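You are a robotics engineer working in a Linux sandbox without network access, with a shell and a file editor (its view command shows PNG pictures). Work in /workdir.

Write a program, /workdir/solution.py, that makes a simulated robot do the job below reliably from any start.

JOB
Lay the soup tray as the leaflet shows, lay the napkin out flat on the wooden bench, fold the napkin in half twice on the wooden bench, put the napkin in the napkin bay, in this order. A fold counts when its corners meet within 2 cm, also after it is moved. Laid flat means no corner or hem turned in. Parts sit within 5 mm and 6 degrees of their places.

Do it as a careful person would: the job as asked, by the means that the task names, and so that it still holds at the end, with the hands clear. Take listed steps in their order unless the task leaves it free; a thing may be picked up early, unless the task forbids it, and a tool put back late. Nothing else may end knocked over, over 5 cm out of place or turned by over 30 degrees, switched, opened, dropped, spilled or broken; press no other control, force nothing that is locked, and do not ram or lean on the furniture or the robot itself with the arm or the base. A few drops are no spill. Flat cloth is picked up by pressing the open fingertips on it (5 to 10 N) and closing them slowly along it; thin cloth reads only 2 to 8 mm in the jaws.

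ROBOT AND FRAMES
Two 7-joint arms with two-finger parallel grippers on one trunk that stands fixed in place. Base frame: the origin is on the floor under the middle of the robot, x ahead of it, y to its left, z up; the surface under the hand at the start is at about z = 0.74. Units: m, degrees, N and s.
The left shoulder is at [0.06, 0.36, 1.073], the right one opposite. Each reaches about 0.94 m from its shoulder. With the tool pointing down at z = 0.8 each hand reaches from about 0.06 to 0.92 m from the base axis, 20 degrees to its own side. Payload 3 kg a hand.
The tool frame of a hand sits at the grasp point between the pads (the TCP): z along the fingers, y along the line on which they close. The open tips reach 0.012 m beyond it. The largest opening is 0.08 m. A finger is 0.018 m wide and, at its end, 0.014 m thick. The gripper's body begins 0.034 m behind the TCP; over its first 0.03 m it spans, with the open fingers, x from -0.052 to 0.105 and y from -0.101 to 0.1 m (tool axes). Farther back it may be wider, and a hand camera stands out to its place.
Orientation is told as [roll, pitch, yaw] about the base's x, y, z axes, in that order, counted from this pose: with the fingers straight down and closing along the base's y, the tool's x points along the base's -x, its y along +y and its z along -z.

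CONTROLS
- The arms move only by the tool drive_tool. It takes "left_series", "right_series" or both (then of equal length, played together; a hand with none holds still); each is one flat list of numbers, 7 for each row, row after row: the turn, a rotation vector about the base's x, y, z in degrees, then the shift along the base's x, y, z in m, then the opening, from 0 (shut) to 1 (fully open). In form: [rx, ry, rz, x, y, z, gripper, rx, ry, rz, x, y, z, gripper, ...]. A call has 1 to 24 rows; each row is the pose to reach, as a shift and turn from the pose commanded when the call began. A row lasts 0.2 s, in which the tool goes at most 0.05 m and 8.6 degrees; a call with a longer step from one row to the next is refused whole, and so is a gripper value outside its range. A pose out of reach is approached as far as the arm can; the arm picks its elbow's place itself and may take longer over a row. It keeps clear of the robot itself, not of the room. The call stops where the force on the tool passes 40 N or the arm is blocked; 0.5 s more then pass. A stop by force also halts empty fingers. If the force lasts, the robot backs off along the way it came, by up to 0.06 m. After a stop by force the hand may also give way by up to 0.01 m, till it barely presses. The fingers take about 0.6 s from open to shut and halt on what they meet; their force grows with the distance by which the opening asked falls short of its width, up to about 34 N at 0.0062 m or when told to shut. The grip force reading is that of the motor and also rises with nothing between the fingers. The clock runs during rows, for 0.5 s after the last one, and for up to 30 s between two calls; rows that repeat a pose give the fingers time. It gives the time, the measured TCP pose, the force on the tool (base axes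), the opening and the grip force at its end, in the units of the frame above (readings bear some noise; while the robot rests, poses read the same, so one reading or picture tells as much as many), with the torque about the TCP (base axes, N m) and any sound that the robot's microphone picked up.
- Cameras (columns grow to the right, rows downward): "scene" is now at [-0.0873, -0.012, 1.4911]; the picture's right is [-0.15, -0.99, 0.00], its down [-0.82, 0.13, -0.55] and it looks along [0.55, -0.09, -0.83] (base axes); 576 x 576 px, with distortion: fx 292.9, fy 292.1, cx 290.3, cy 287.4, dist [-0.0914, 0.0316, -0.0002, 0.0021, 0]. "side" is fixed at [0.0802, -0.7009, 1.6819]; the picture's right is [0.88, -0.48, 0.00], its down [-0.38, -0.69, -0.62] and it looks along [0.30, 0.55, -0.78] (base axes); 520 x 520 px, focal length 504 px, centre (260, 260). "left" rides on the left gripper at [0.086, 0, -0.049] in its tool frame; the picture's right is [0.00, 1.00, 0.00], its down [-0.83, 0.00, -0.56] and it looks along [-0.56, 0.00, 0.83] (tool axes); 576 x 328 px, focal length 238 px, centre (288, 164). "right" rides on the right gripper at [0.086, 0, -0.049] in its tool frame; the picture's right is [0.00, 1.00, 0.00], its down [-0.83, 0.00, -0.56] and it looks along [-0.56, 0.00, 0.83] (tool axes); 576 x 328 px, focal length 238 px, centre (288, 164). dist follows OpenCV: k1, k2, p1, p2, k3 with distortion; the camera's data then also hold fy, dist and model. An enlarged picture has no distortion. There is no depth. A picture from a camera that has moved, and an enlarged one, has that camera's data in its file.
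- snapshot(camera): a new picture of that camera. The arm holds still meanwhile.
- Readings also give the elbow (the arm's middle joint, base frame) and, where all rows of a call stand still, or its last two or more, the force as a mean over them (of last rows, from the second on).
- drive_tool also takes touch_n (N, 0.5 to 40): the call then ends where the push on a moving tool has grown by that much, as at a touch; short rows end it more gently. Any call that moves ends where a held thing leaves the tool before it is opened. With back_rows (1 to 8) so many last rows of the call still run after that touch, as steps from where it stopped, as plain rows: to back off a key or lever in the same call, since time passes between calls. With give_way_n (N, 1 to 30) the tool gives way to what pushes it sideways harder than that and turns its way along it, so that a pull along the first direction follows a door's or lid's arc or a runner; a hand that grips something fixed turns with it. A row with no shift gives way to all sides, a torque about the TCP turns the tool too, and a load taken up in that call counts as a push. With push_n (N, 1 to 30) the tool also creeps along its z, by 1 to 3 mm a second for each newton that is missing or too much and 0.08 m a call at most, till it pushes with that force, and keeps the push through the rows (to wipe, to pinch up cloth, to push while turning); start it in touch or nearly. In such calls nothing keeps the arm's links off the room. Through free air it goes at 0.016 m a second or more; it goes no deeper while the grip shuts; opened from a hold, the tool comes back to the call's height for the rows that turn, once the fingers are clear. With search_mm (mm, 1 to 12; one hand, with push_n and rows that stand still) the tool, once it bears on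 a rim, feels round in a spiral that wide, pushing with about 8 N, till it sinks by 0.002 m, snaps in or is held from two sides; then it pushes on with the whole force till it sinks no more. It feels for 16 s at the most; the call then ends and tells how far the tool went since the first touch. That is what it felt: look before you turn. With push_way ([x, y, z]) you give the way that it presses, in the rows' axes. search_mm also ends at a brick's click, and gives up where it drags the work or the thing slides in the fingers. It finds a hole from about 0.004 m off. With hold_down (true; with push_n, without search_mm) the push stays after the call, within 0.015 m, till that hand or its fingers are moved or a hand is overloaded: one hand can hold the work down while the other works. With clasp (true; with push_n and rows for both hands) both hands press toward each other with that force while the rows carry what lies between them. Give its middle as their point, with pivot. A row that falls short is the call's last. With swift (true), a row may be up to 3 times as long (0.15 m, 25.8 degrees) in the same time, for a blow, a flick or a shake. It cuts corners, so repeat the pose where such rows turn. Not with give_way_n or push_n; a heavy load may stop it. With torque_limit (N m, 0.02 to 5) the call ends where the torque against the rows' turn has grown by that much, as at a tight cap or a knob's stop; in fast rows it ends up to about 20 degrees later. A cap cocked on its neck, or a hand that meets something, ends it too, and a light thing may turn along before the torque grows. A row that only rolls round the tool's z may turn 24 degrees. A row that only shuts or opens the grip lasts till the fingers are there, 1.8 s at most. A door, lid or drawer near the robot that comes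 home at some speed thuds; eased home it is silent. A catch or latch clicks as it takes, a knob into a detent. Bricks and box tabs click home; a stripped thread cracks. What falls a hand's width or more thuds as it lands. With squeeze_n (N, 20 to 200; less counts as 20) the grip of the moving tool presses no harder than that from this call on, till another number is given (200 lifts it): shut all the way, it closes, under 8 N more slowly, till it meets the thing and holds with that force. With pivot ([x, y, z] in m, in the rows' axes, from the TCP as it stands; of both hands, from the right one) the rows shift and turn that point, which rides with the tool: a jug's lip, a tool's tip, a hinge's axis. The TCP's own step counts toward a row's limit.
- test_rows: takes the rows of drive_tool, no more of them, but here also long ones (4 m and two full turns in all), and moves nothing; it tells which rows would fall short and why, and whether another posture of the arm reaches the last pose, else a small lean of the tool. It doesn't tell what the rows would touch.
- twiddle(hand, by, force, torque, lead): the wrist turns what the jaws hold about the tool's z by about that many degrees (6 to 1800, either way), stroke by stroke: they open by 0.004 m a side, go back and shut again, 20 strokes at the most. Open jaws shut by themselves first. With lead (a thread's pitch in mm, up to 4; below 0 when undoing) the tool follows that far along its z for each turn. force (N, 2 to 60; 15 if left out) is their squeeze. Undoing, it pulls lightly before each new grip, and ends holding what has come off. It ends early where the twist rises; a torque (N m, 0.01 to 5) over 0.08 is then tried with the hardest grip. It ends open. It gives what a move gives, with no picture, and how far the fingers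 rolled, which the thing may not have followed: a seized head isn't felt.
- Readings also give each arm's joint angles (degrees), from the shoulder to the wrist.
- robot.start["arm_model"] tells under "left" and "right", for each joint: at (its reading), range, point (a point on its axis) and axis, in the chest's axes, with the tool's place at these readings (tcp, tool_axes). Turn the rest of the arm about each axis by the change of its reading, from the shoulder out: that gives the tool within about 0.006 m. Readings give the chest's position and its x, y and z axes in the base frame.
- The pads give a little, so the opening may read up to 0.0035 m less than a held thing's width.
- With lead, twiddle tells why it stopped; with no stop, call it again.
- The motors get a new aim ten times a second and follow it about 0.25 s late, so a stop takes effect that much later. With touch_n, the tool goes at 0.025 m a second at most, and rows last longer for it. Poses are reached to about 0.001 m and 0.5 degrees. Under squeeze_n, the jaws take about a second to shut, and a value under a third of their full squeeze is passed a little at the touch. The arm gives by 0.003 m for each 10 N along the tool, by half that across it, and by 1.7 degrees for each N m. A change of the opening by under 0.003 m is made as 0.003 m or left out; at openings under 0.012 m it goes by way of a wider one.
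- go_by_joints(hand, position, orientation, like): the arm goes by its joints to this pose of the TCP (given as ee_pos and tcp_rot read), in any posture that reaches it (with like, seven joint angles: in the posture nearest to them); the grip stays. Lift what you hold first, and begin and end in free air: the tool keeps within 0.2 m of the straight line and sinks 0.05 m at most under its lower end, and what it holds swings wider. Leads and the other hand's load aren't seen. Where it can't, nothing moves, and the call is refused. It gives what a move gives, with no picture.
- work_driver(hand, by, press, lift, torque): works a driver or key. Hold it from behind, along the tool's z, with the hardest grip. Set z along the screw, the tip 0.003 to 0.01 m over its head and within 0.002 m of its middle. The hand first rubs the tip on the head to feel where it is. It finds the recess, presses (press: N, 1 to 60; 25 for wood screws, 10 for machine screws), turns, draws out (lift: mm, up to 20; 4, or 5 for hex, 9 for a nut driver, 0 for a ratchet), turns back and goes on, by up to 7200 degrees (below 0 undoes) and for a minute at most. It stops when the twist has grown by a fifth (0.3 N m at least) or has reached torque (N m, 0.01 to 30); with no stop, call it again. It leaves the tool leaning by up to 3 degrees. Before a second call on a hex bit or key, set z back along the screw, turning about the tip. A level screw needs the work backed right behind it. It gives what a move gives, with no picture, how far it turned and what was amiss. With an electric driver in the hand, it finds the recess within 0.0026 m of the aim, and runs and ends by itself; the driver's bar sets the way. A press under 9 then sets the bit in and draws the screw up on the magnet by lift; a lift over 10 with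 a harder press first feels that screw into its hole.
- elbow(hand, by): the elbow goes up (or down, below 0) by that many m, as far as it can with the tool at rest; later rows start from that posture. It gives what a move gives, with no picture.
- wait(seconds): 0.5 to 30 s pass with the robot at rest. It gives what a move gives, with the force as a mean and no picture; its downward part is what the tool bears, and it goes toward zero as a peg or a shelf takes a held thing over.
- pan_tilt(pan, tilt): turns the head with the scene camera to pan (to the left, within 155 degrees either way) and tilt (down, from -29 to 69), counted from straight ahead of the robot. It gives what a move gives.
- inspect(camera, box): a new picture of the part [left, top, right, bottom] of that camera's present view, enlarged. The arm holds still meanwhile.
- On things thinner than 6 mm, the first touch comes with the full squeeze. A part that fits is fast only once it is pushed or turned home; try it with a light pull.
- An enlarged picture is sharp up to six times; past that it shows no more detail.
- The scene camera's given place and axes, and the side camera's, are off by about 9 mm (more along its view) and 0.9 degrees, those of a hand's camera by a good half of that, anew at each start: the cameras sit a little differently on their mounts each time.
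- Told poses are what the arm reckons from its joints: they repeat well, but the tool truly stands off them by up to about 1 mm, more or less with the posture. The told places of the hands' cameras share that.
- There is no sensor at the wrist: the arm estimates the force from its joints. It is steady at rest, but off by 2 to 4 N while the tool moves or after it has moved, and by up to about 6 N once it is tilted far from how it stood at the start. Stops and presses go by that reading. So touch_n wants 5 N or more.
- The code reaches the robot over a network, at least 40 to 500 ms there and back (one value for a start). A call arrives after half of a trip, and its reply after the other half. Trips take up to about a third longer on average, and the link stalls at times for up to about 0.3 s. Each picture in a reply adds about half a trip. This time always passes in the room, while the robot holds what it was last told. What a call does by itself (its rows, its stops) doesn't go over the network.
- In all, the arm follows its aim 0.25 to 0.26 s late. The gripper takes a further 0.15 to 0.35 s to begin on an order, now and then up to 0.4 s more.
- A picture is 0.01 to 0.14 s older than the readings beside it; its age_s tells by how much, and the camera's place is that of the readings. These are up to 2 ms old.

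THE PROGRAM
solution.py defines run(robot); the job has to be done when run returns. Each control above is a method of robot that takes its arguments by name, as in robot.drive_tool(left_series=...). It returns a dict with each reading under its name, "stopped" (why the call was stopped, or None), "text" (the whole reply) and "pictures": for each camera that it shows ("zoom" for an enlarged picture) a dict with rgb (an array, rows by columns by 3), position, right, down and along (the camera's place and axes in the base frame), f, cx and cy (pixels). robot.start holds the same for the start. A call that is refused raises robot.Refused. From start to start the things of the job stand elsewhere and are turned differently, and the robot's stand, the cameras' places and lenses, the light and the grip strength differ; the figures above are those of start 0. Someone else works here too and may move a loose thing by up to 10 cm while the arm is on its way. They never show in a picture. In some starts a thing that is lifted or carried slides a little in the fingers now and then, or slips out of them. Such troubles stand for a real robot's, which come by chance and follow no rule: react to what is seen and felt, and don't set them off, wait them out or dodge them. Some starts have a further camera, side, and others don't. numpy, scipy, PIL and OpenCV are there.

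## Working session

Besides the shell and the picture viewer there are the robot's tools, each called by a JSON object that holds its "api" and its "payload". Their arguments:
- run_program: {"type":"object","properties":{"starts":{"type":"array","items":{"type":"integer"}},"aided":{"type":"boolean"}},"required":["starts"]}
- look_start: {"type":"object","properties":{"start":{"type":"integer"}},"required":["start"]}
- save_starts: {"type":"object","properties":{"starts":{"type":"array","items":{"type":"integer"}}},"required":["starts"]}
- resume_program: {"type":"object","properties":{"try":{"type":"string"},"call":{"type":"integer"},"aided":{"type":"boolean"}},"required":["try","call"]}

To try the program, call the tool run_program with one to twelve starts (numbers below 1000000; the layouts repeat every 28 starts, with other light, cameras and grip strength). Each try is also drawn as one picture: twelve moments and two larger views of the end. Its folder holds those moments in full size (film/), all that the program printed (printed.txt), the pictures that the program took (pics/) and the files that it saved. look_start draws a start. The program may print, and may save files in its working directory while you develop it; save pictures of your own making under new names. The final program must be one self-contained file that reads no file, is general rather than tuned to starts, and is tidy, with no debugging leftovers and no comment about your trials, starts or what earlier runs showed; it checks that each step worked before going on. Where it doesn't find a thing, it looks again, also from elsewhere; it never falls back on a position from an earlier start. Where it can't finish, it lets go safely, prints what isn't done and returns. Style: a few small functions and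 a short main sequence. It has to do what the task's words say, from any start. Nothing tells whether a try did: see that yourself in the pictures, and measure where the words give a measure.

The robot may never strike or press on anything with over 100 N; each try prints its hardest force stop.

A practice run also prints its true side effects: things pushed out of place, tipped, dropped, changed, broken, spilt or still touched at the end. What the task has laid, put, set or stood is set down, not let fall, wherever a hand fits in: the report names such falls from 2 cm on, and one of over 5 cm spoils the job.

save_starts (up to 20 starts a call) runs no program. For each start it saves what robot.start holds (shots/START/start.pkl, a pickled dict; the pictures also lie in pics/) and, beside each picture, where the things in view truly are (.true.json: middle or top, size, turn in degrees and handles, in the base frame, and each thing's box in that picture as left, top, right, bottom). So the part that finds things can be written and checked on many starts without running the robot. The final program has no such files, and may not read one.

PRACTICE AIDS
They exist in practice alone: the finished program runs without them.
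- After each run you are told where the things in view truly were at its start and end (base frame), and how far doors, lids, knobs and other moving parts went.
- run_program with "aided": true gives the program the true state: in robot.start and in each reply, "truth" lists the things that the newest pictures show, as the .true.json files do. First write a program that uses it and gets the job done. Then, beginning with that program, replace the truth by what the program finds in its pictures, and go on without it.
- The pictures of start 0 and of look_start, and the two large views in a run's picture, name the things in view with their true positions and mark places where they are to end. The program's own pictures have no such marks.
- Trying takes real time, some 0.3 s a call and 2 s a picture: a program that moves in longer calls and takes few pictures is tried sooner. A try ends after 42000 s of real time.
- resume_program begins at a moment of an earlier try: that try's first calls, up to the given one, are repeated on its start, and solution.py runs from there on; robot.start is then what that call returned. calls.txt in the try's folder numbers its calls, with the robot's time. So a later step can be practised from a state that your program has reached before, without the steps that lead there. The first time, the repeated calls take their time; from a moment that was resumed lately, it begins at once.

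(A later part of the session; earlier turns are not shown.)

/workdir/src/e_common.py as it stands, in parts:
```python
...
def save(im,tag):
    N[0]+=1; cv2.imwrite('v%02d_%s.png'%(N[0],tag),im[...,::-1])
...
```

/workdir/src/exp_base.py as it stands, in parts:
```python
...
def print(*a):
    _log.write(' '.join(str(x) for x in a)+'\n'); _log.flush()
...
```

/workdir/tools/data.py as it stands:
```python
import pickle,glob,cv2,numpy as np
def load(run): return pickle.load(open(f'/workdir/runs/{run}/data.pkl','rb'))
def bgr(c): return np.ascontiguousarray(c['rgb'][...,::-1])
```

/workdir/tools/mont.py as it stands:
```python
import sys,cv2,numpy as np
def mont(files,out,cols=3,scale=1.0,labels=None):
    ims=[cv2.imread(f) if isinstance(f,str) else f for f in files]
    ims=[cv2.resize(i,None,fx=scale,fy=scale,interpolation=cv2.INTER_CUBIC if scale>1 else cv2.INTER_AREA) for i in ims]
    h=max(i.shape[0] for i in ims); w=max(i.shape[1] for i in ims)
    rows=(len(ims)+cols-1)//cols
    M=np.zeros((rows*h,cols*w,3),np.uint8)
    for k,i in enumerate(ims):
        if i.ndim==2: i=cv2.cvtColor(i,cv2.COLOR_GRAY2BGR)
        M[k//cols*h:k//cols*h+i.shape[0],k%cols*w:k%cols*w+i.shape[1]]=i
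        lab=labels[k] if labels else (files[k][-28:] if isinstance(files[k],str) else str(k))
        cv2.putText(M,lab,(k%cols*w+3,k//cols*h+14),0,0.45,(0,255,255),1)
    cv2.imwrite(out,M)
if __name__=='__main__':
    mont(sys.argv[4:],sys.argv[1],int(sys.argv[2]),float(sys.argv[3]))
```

View /workdir/view/a.png

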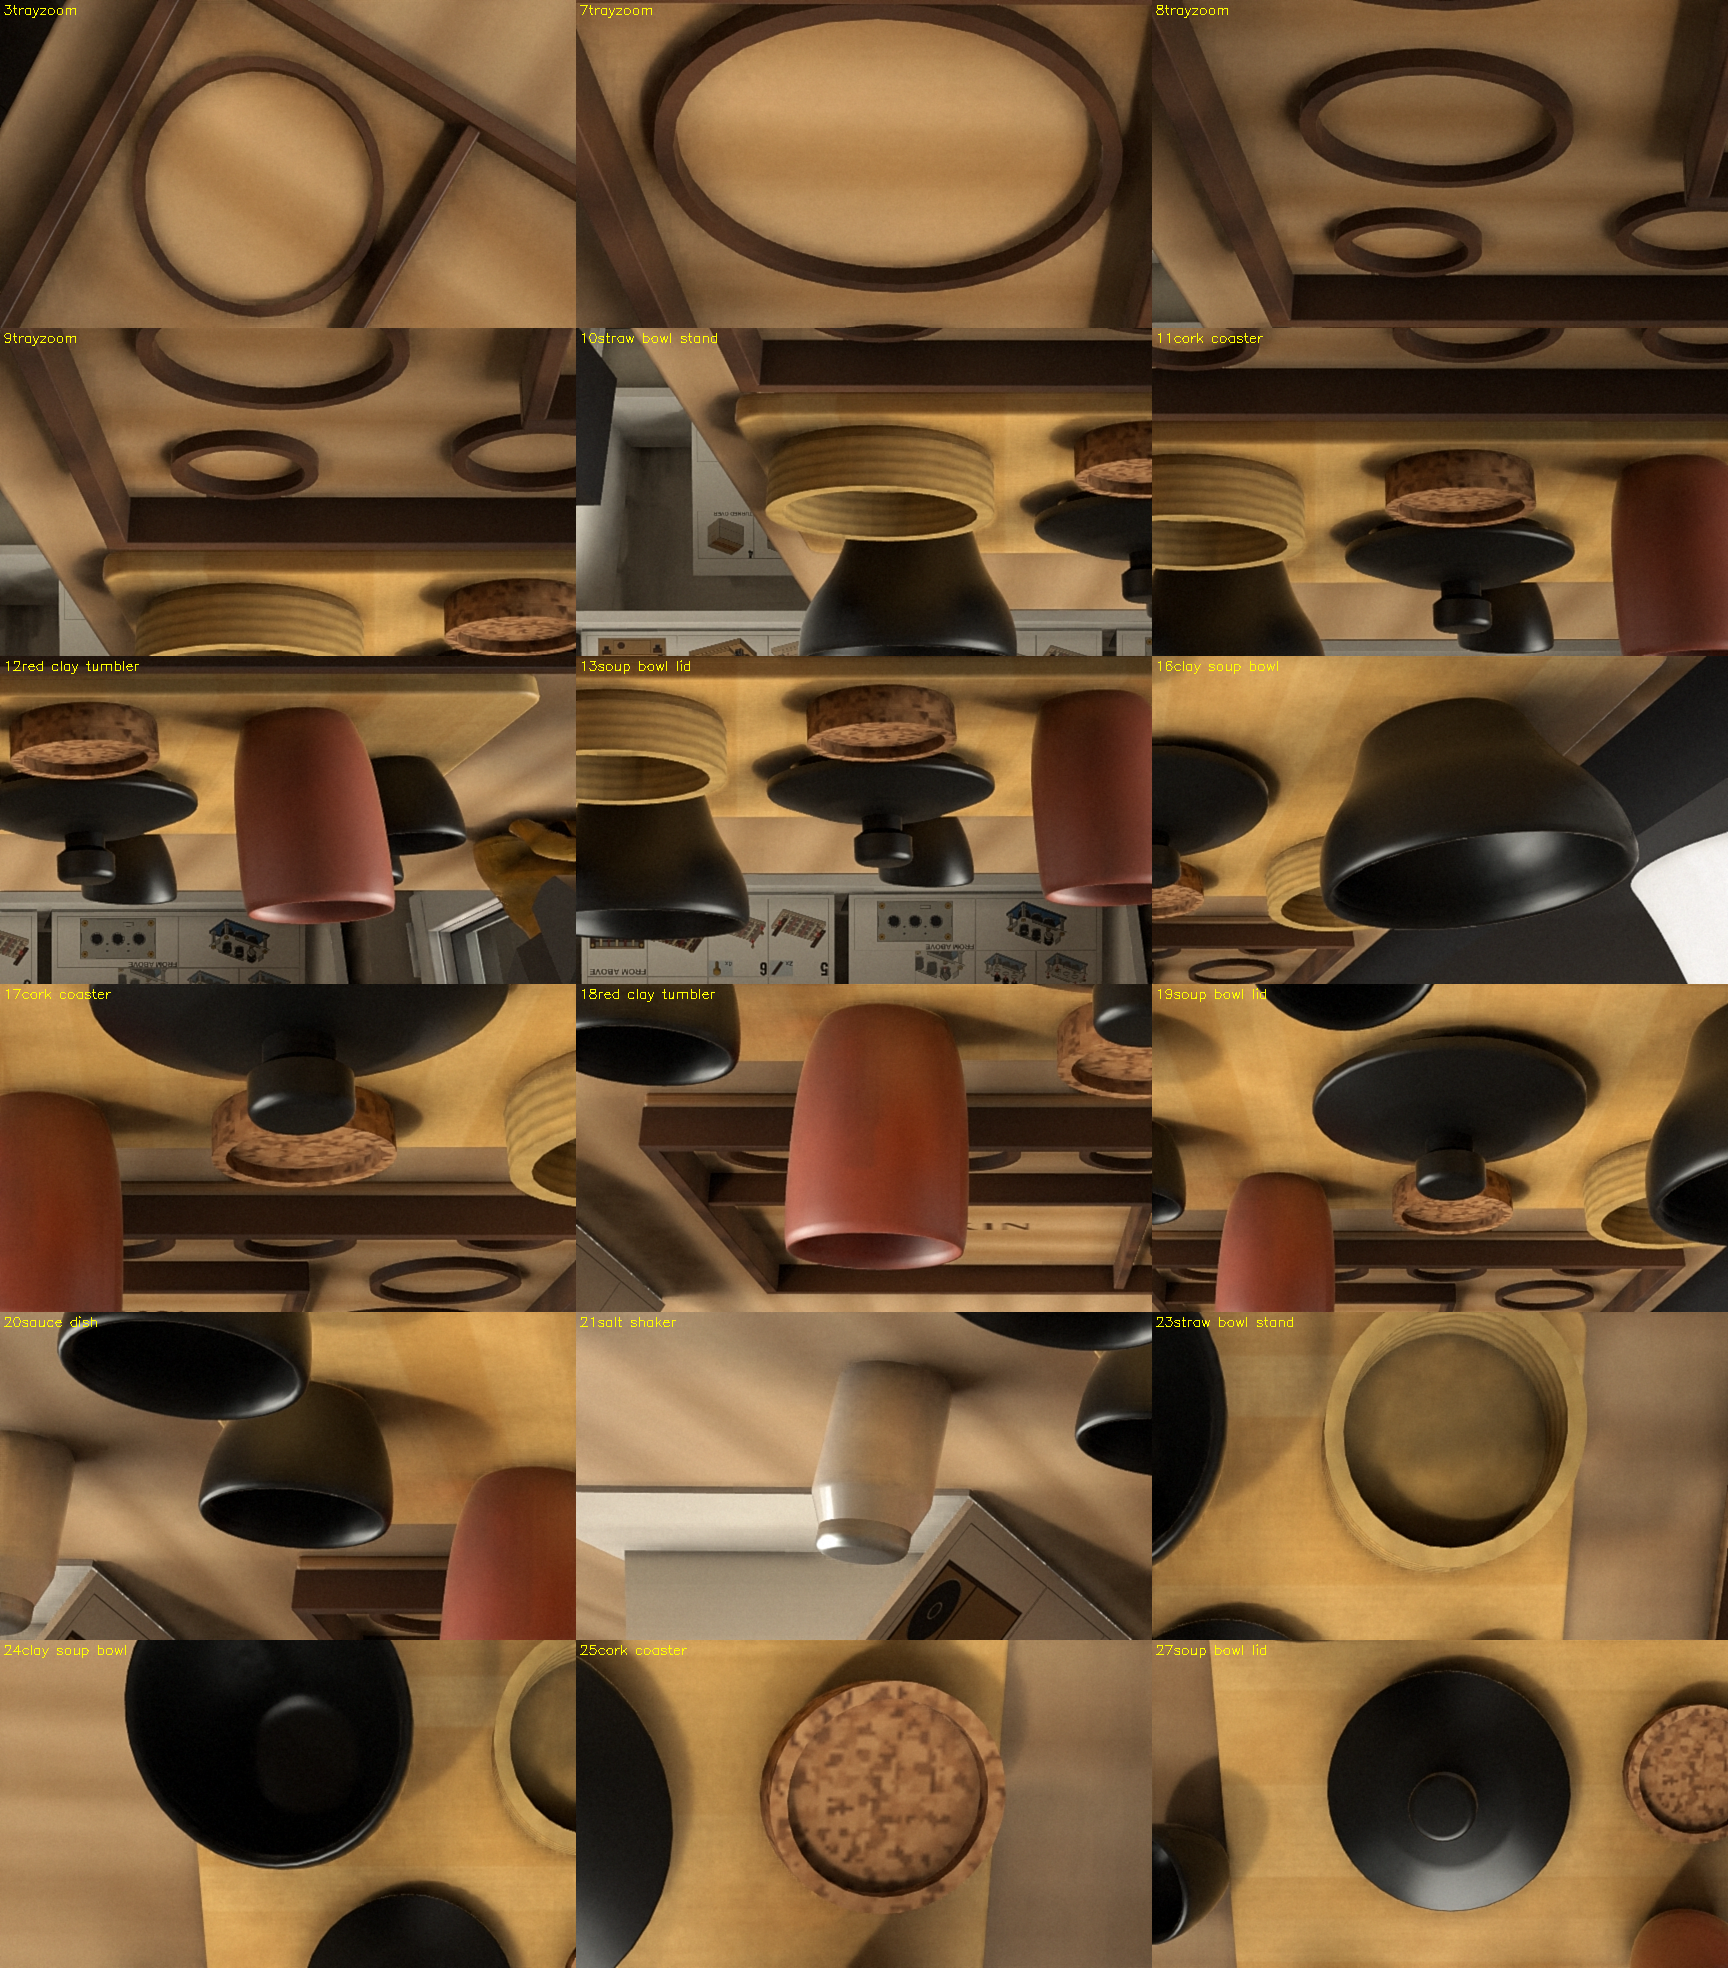

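```bash
cd /workdir && mkdir -p dev && cat > dev/traymeasure.py <<'E'
import sys; sys.path.insert(0,'tools')
from data import *
from scipy.spatial.transform import Rotation as Rot
def project(c,P):
    d=np.asarray(P)-c['position']; z=d@c['along']
    return np.stack([c['cx']+c['f']*(d@c['right'])/z,c['cy']+c['f']*(d@c['down'])/z],-1)
d=load('037_start0'); c=d[2]
t=[x for x in c['truth'] if x['name']=='soup tray'][0]; print(t,[x for x in c['truth'] if 'bay' in x['name']])
a=np.radians(t['yaw']); R=np.array([[np.cos(a),-np.sin(a)],[np.sin(a),np.cos(a)]])
U,Vv=np.meshgrid(np.arange(-190,190,.5)/1000,np.arange(170,-170,-.5)/1000)
P=np.stack([U,Vv],-1)@R.T+t['centre'][:2]
uv=project(c,np.dstack([P,np.full_like(U,.75)])).astype(np.float32)-.5
im=cv2.remap(bgr(c),uv[...,0],uv[...,1],cv2.INTER_CUBIC)
for k in range(-150,151,50):
    cv2.line(im,(380+2*k,0),(380+2*k,680),(255,255,0),1); cv2.line(im,(0,340-2*k),(760,340-2*k),(255,255,0),1)
cv2.imwrite('view/a.png',im)
E
python dev/traymeasure.py
```

```text
{'name': 'soup tray', 'centre': [0.437, -0.112, 0.751], 'size': [0.33, 0.3, 0.022], 'yaw': 179.0, 'tilt': 0, 'foot_top_z': [0.74, 0.762]} [{'name': 'napkin bay', 'top': [0.499, -0.066, 0.746], 'size': [0.19, 0.19], 'yaw': 179.0}]
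```

View /workdir/view/a.png

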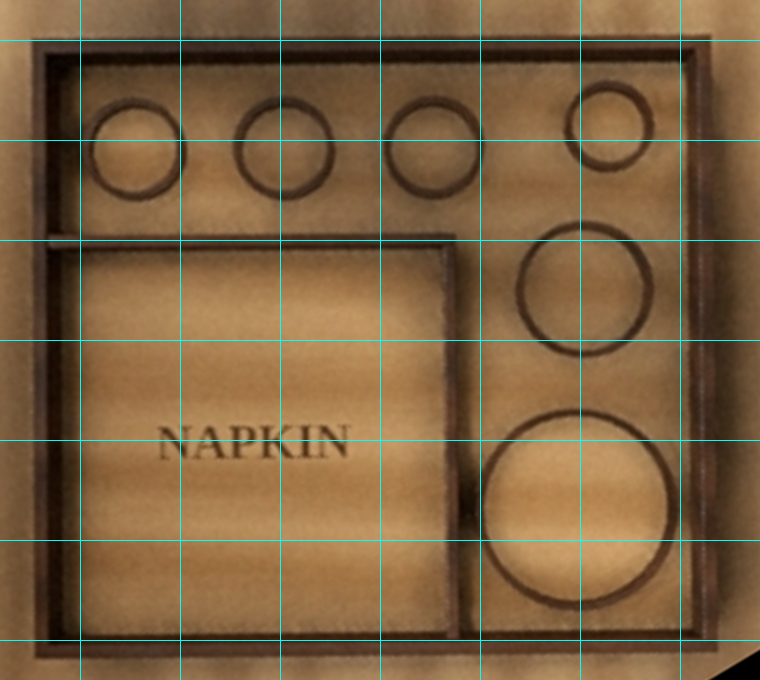

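```bash
cd /workdir && cat > dev/trayfit.py <<'E'
import sys; sys.path.insert(0,'tools')
from data import *
from mont import mont
from scipy.spatial.transform import Rotation as Rot
from scipy.optimize import least_squares
from scipy.ndimage import map_coordinates
def proj(c,m,P):
    A=np.array([c['right'],c['down'],c['along']]); A=Rot.from_matrix(A).as_matrix()
    q=((P-c['position'])@A.T-m[3:])@Rot.from_rotvec(m[:3]).as_matrix()
    return q[:,:2]/q[:,2:]*c['f']+[c['cx'],c['cy']]
names=['d1x','d2x','d3x','dy','dr','sx','sy','sr','cx','cy','cr','bx','by','br','w','h','t','bayx','bayy','bt','bh']
g0=np.array([-121,-47,27,96,20,114,107,17.5,102,25,30,99,-85,47,4,4,7,32,47,5,14])/1000
def model(g):
    G=dict(zip(names,g)); out=[]
    for x,y,r in [(G['d1x'],G['dy'],G['dr']),(G['d2x'],G['dy'],G['dr']),(G['d3x'],G['dy'],G['dr']),(G['sx'],G['sy'],G['sr']),(G['cx'],G['cy'],G['cr']),(G['bx'],G['by'],G['br'])]:
        for a in np.radians(np.arange(0,360,15)):
            n=np.array([np.cos(a),np.sin(a)])
            out.append([*(np.array([x,y])+r*n),*-n,G['h']]); out.append([*(np.array([x,y])+(r+G['w'])*n),*n,G['h']])
    def bar(ax,lo,hi,a,b,h):
        for s in np.linspace(a,b,16):
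            for v,sg in((lo,-1),(hi,1)):
                out.append([v,s,sg,0,h] if ax==0 else [s,v,0,sg,h])
    t=G['t']
    bar(0,-.165,-.165+t,-.13,.13,.016); bar(0,.165-t,.165,-.13,.13,.016); bar(1,-.15,-.15+t,-.145,.145,.016); bar(1,.15-t,.15,-.145,.145,.016)
    bar(0,G['bayx'],G['bayx']+G['bt'],-.13,.035,G['bh']); bar(1,G['bayy'],G['bayy']+G['bt'],-.145,.02,G['bh'])
    return np.array(out)
def pts(M,pose,c):
    R=Rot.from_euler('z',pose[2]).as_matrix()[:2,:2]
    p=M[:,:2]@R.T+pose[:2]; n=M[:,2:4]@R.T
    z=.746+M[:,4]*(((c['position'][:2]-p)*n).sum(1)<0)
    return np.c_[p,z],np.c_[n,0*z]
S=[]
for run in ['037_start0']+['036_start%d'%s for s in (0,1,5,12,13,26)]:
    d=load(run); vs=[c for c in d[:10 if run[2]=='6' else 10] if c['tag'] in('tray','trayzoom','over')]
    t=[x for x in vs[0]['truth'] if x['name']=='soup tray'][0]
    for c in vs: c['g']=cv2.GaussianBlur(c['rgb'].astype(np.float32).sum(2),(0,0),.7)
    S.append((vs,np.r_[t['centre'][:2],np.radians(t['yaw'])],run))
x=np.r_[g0,np.concatenate([np.r_[s[1],np.zeros(6)] for s in S])]; ng=len(g0)
for it,reach in enumerate([.008,.008,.005,.003,.003,.002,.002,.002]):
    obs=[]; M=model(x[:ng])
    for k,(vs,_,_) in enumerate(S):
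        y=x[ng+9*k:ng+9*k+9]
        for c in vs:
            if it<2 and c['tag']=='trayzoom': continue
            P,N=pts(M,y[:3],c); uv=proj(c,y[3:],P); tg=proj(c,y[3:],P+1e-4*np.cross([0,0,1],N))-uv
            n=np.c_[tg[:,1],-tg[:,0]]; n/=np.linalg.norm(n,axis=1)[:,None]; n*=np.sign(((proj(c,y[3:],P+1e-4*N)-uv)*n).sum(1))[:,None]
            sc=c['f']/np.median((P-c['position'])@c['along']); r=max(2,reach*sc); o=np.arange(-r,r+.01,.25)
            q=uv[:,None]+o[None,:,None]*n[:,None]-.5
            f=lambda q: map_coordinates(c['g'],[q[...,1],q[...,0]],order=1)
            gr=f(q+n[:,None]*.7)-f(q-n[:,None]*.7); j=gr.argmax(1); st=gr.max(1)
            ok=(st>12)&(j>0)&(j<len(o)-1)&(uv>8).all(1)&(uv<[568,320]).all(1)
            obs.append((k,c,ok,n,uv+n*o[j][:,None],1/np.sqrt(sc/700)))
    def res(x):
        M=model(x[:ng]); out=[(x[:ng]-g0)*(1e6 if it<2 else 30)]
        for k,c,ok,n,tu,w in obs:
            y=x[ng+9*k:ng+9*k+9]; out.append((((proj(c,y[3:],pts(M,y[:3],c)[0])-tu)*n).sum(1)*w)[ok])
        return np.concatenate(out)
    r=least_squares(res,x,loss='soft_l1',f_scale=.4,x_scale='jac',max_nfev=6); x=r.x
    print(it,np.median(abs(r.fun)),len(r.fun))
print(dict(zip(names,np.round(x[:ng]*1000,1).tolist())))
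for k,(vs,p,run) in enumerate(S):
    y=x[ng+9*k:ng+9*k+9]; print(run,np.round((y[:2]-p[:2])*1000,1),round(np.degrees(y[2]-p[2]),2),np.round(np.degrees(y[3:6]),2),np.round(y[6:]*1000,1))
np.save('dev/trayx.npy',x)
ims=[]
for c in S[0][0]:
    im=bgr(c); y=x[ng:ng+9]
    for u in proj(c,y[3:],pts(model(x[:ng]),y[:3],c)[0]): cv2.circle(im,(int((u[0]-.5)*16),int((u[1]-.5)*16)),14,(0,255,0),-1,cv2.LINE_AA,4)
    ims.append(im)
mont([ims[i] for i in (1,3,4,6,7,8)],'view/a.png',3)
E
time python dev/trayfit.py
```

```text
0 1.02261510677967 9318
1 0.7348837769637744 9746
2 0.2095356877862553 10425
3 0.17348370823106646 10376
4 0.20436198132116737 10370
5 0.2427825814598139 10324
6 0.24922066965287074 10321
7 0.2500957610007585 10322
{'d1x': -120.1, 'd2x': -45.1, 'd3x': 29.9, 'dy': 100.1, 'dr': 21.3, 'sx': 118.1, 'sy': 110.1, 'sr': 18.3, 'cx': 105.1, 'cy': 28.1, 'cr': 30.3, 'bx': 100.0, 'by': -82.1, 'br': 46.4, 'w': 4.2, 'h': 4.4, 't': 6.5, 'bayx': 34.1, 'bayy': 49.2, 'bt': 6.0, 'bh': 12.9}
037_start0 [ 0.7 -1.5] 0.53 [-0.07 -0.43 -0.07] [-1.1  2.9  0.3]
036_start0 [ 0.8 -1.5] 0.44 [-0.18 -0.41  0.01] [-1.3  2.4  0. ]
036_start1 [-1.1 -0.5] -0.56 [ 0.45 -0.21  0.22] [-2.8 -4.  -6.1]
036_start5 [0.2 0.2] -0.51 [-0.27 -0.13  0.42] [-2.8 -0.6 -1.6]
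036_start12 [ 0.1 -0.6] -0.94 [ 0.21 -0.19  0.75] [ 1.3 -1.3 -4.2]
036_start13 [-0.4  0.6] -0.13 [-0.03 -0.16 -0.12] [ 2.  -1.5 -8.7]
036_start26 [-1.   0.1] 0.3 [-0.03 -0.57 -0.13] [-5.3 -0.2 10.1]
real	0m33.187s
user	0m37.785s
sys	0m0.514s
```

View /workdir/view/a.png

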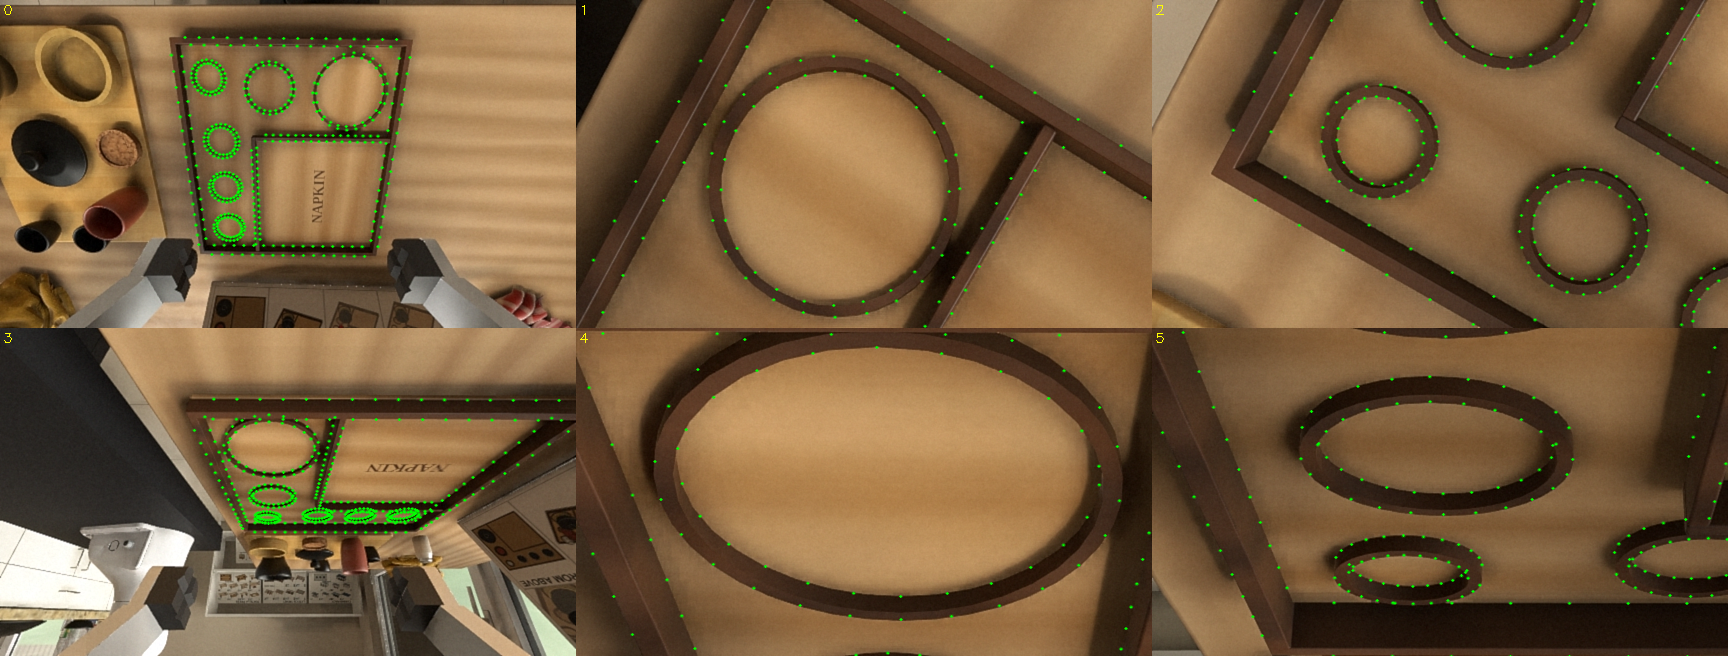

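```bash
cd /workdir
python -c "
import sys; sys.path.insert(0,'tools')
from data import *; from mont import mont
ims=[]
for s in (1,12,13,26):
    d=load('036_start%d'%s); ims+=[bgr(d[i]) for i in (5,7,9)]
mont(ims,'view/a.png',3,1.0)
"
```

```text
(no output)
```

View /workdir/view/a.png

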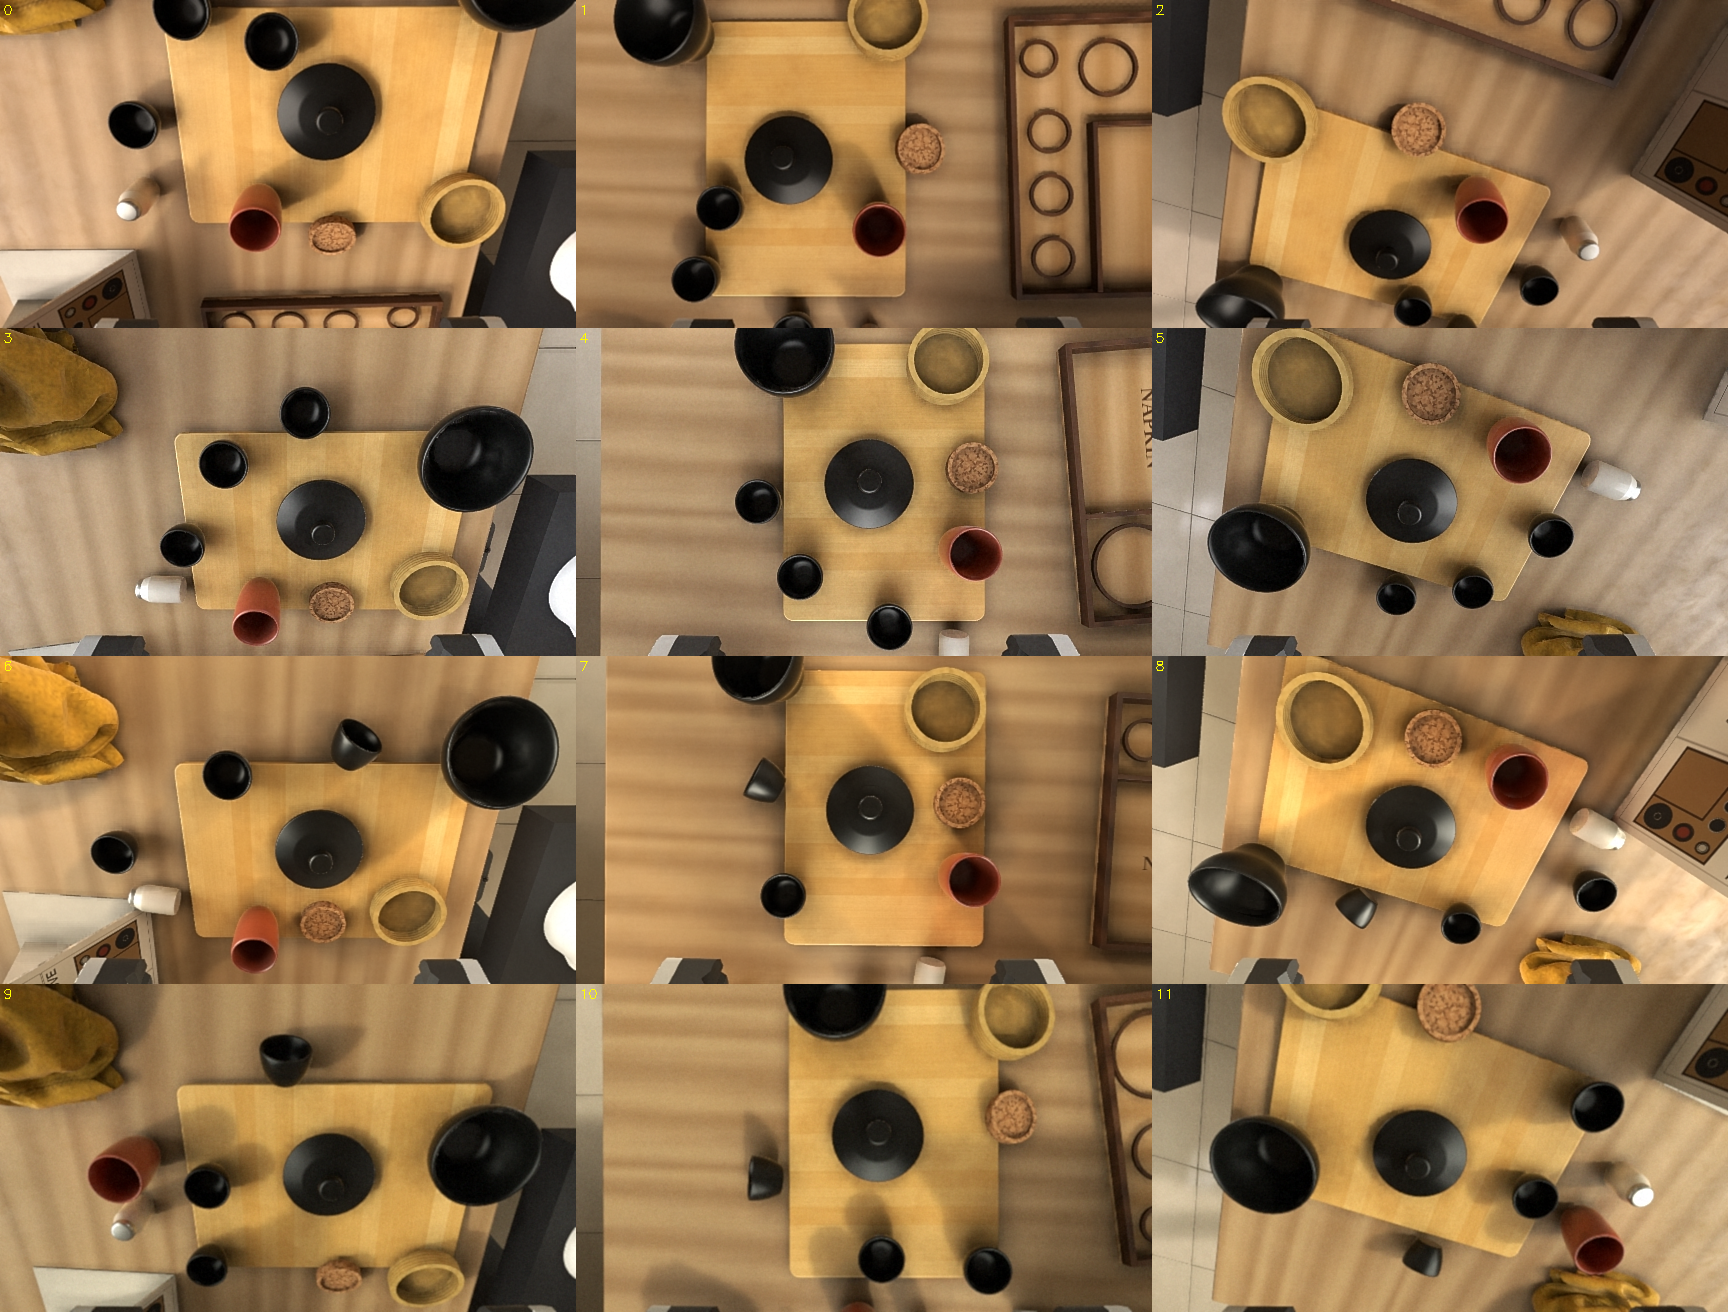

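```bash
cd /workdir && cat > dev/prof.py <<'E'
import sys; sys.path.insert(0,'tools')
from data import *
from mont import mont
from scipy.spatial.transform import Rotation as Rot
d=load('037_start0'); m=np.load('dev/trayx.npy')[21:30][3:]
def proj(c,P):
    A=np.array([c['right'],c['down'],c['along']]); A=Rot.from_matrix(A).as_matrix()
    q=((P-c['position'])@A.T-m[3:])@Rot.from_rotvec(m[:3]).as_matrix()
    return q[...,:2]/q[...,2:]*c['f']+[c['cx'],c['cy']]
T={}
for c in d:
    for t in c['truth']: T.setdefault(t['name'],t)
ims=[]
for i in (10,11,18,13,19,16,20,21,17):
    c=d[i]; t=T[c['tag'] if i!=17 else 'soup bowl lid']; p=np.r_[t['centre'][:2],t['foot_top_z'][0]]
    v=p-c['position']; u=np.array([v[1],-v[0],0])/np.hypot(*v[:2])
    U,H=np.meshgrid(np.arange(-57.5,57.5,.2)/1000,np.arange(85,-15,-.2)/1000)
    uv=proj(c,p+U[...,None]*u+H[...,None]*[0,0,1]).astype(np.float32)-.5
    im=cv2.remap(bgr(c),uv[...,0],uv[...,1],cv2.INTER_CUBIC); im=(255*(im/255.)**.6).astype(np.uint8)
    o=im.copy()
    for k in range(-50,51,10): cv2.line(o,(287+5*k,0),(287+5*k,500),(255,255,0),1)
    for k in range(0,81,10): cv2.line(o,(0,425-5*k),(575,425-5*k),(255,255,0) if k else (0,255,0),1)
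    ims.append(cv2.addWeighted(im,.65,o,.35,0)); print(i,np.degrees(np.arctan2(-v[2]-.03,np.hypot(*v[:2]))))
mont(ims,'view/a.png',3)
E
python dev/prof.py
```

```text
10 12.639614675522335
11 13.071115684470461
18 17.016268242508755
13 11.015178293210418
19 22.220627225554747
16 23.0265822373448
20 19.291725936572917
21 16.830473081152444
17 22.236665025392753
```

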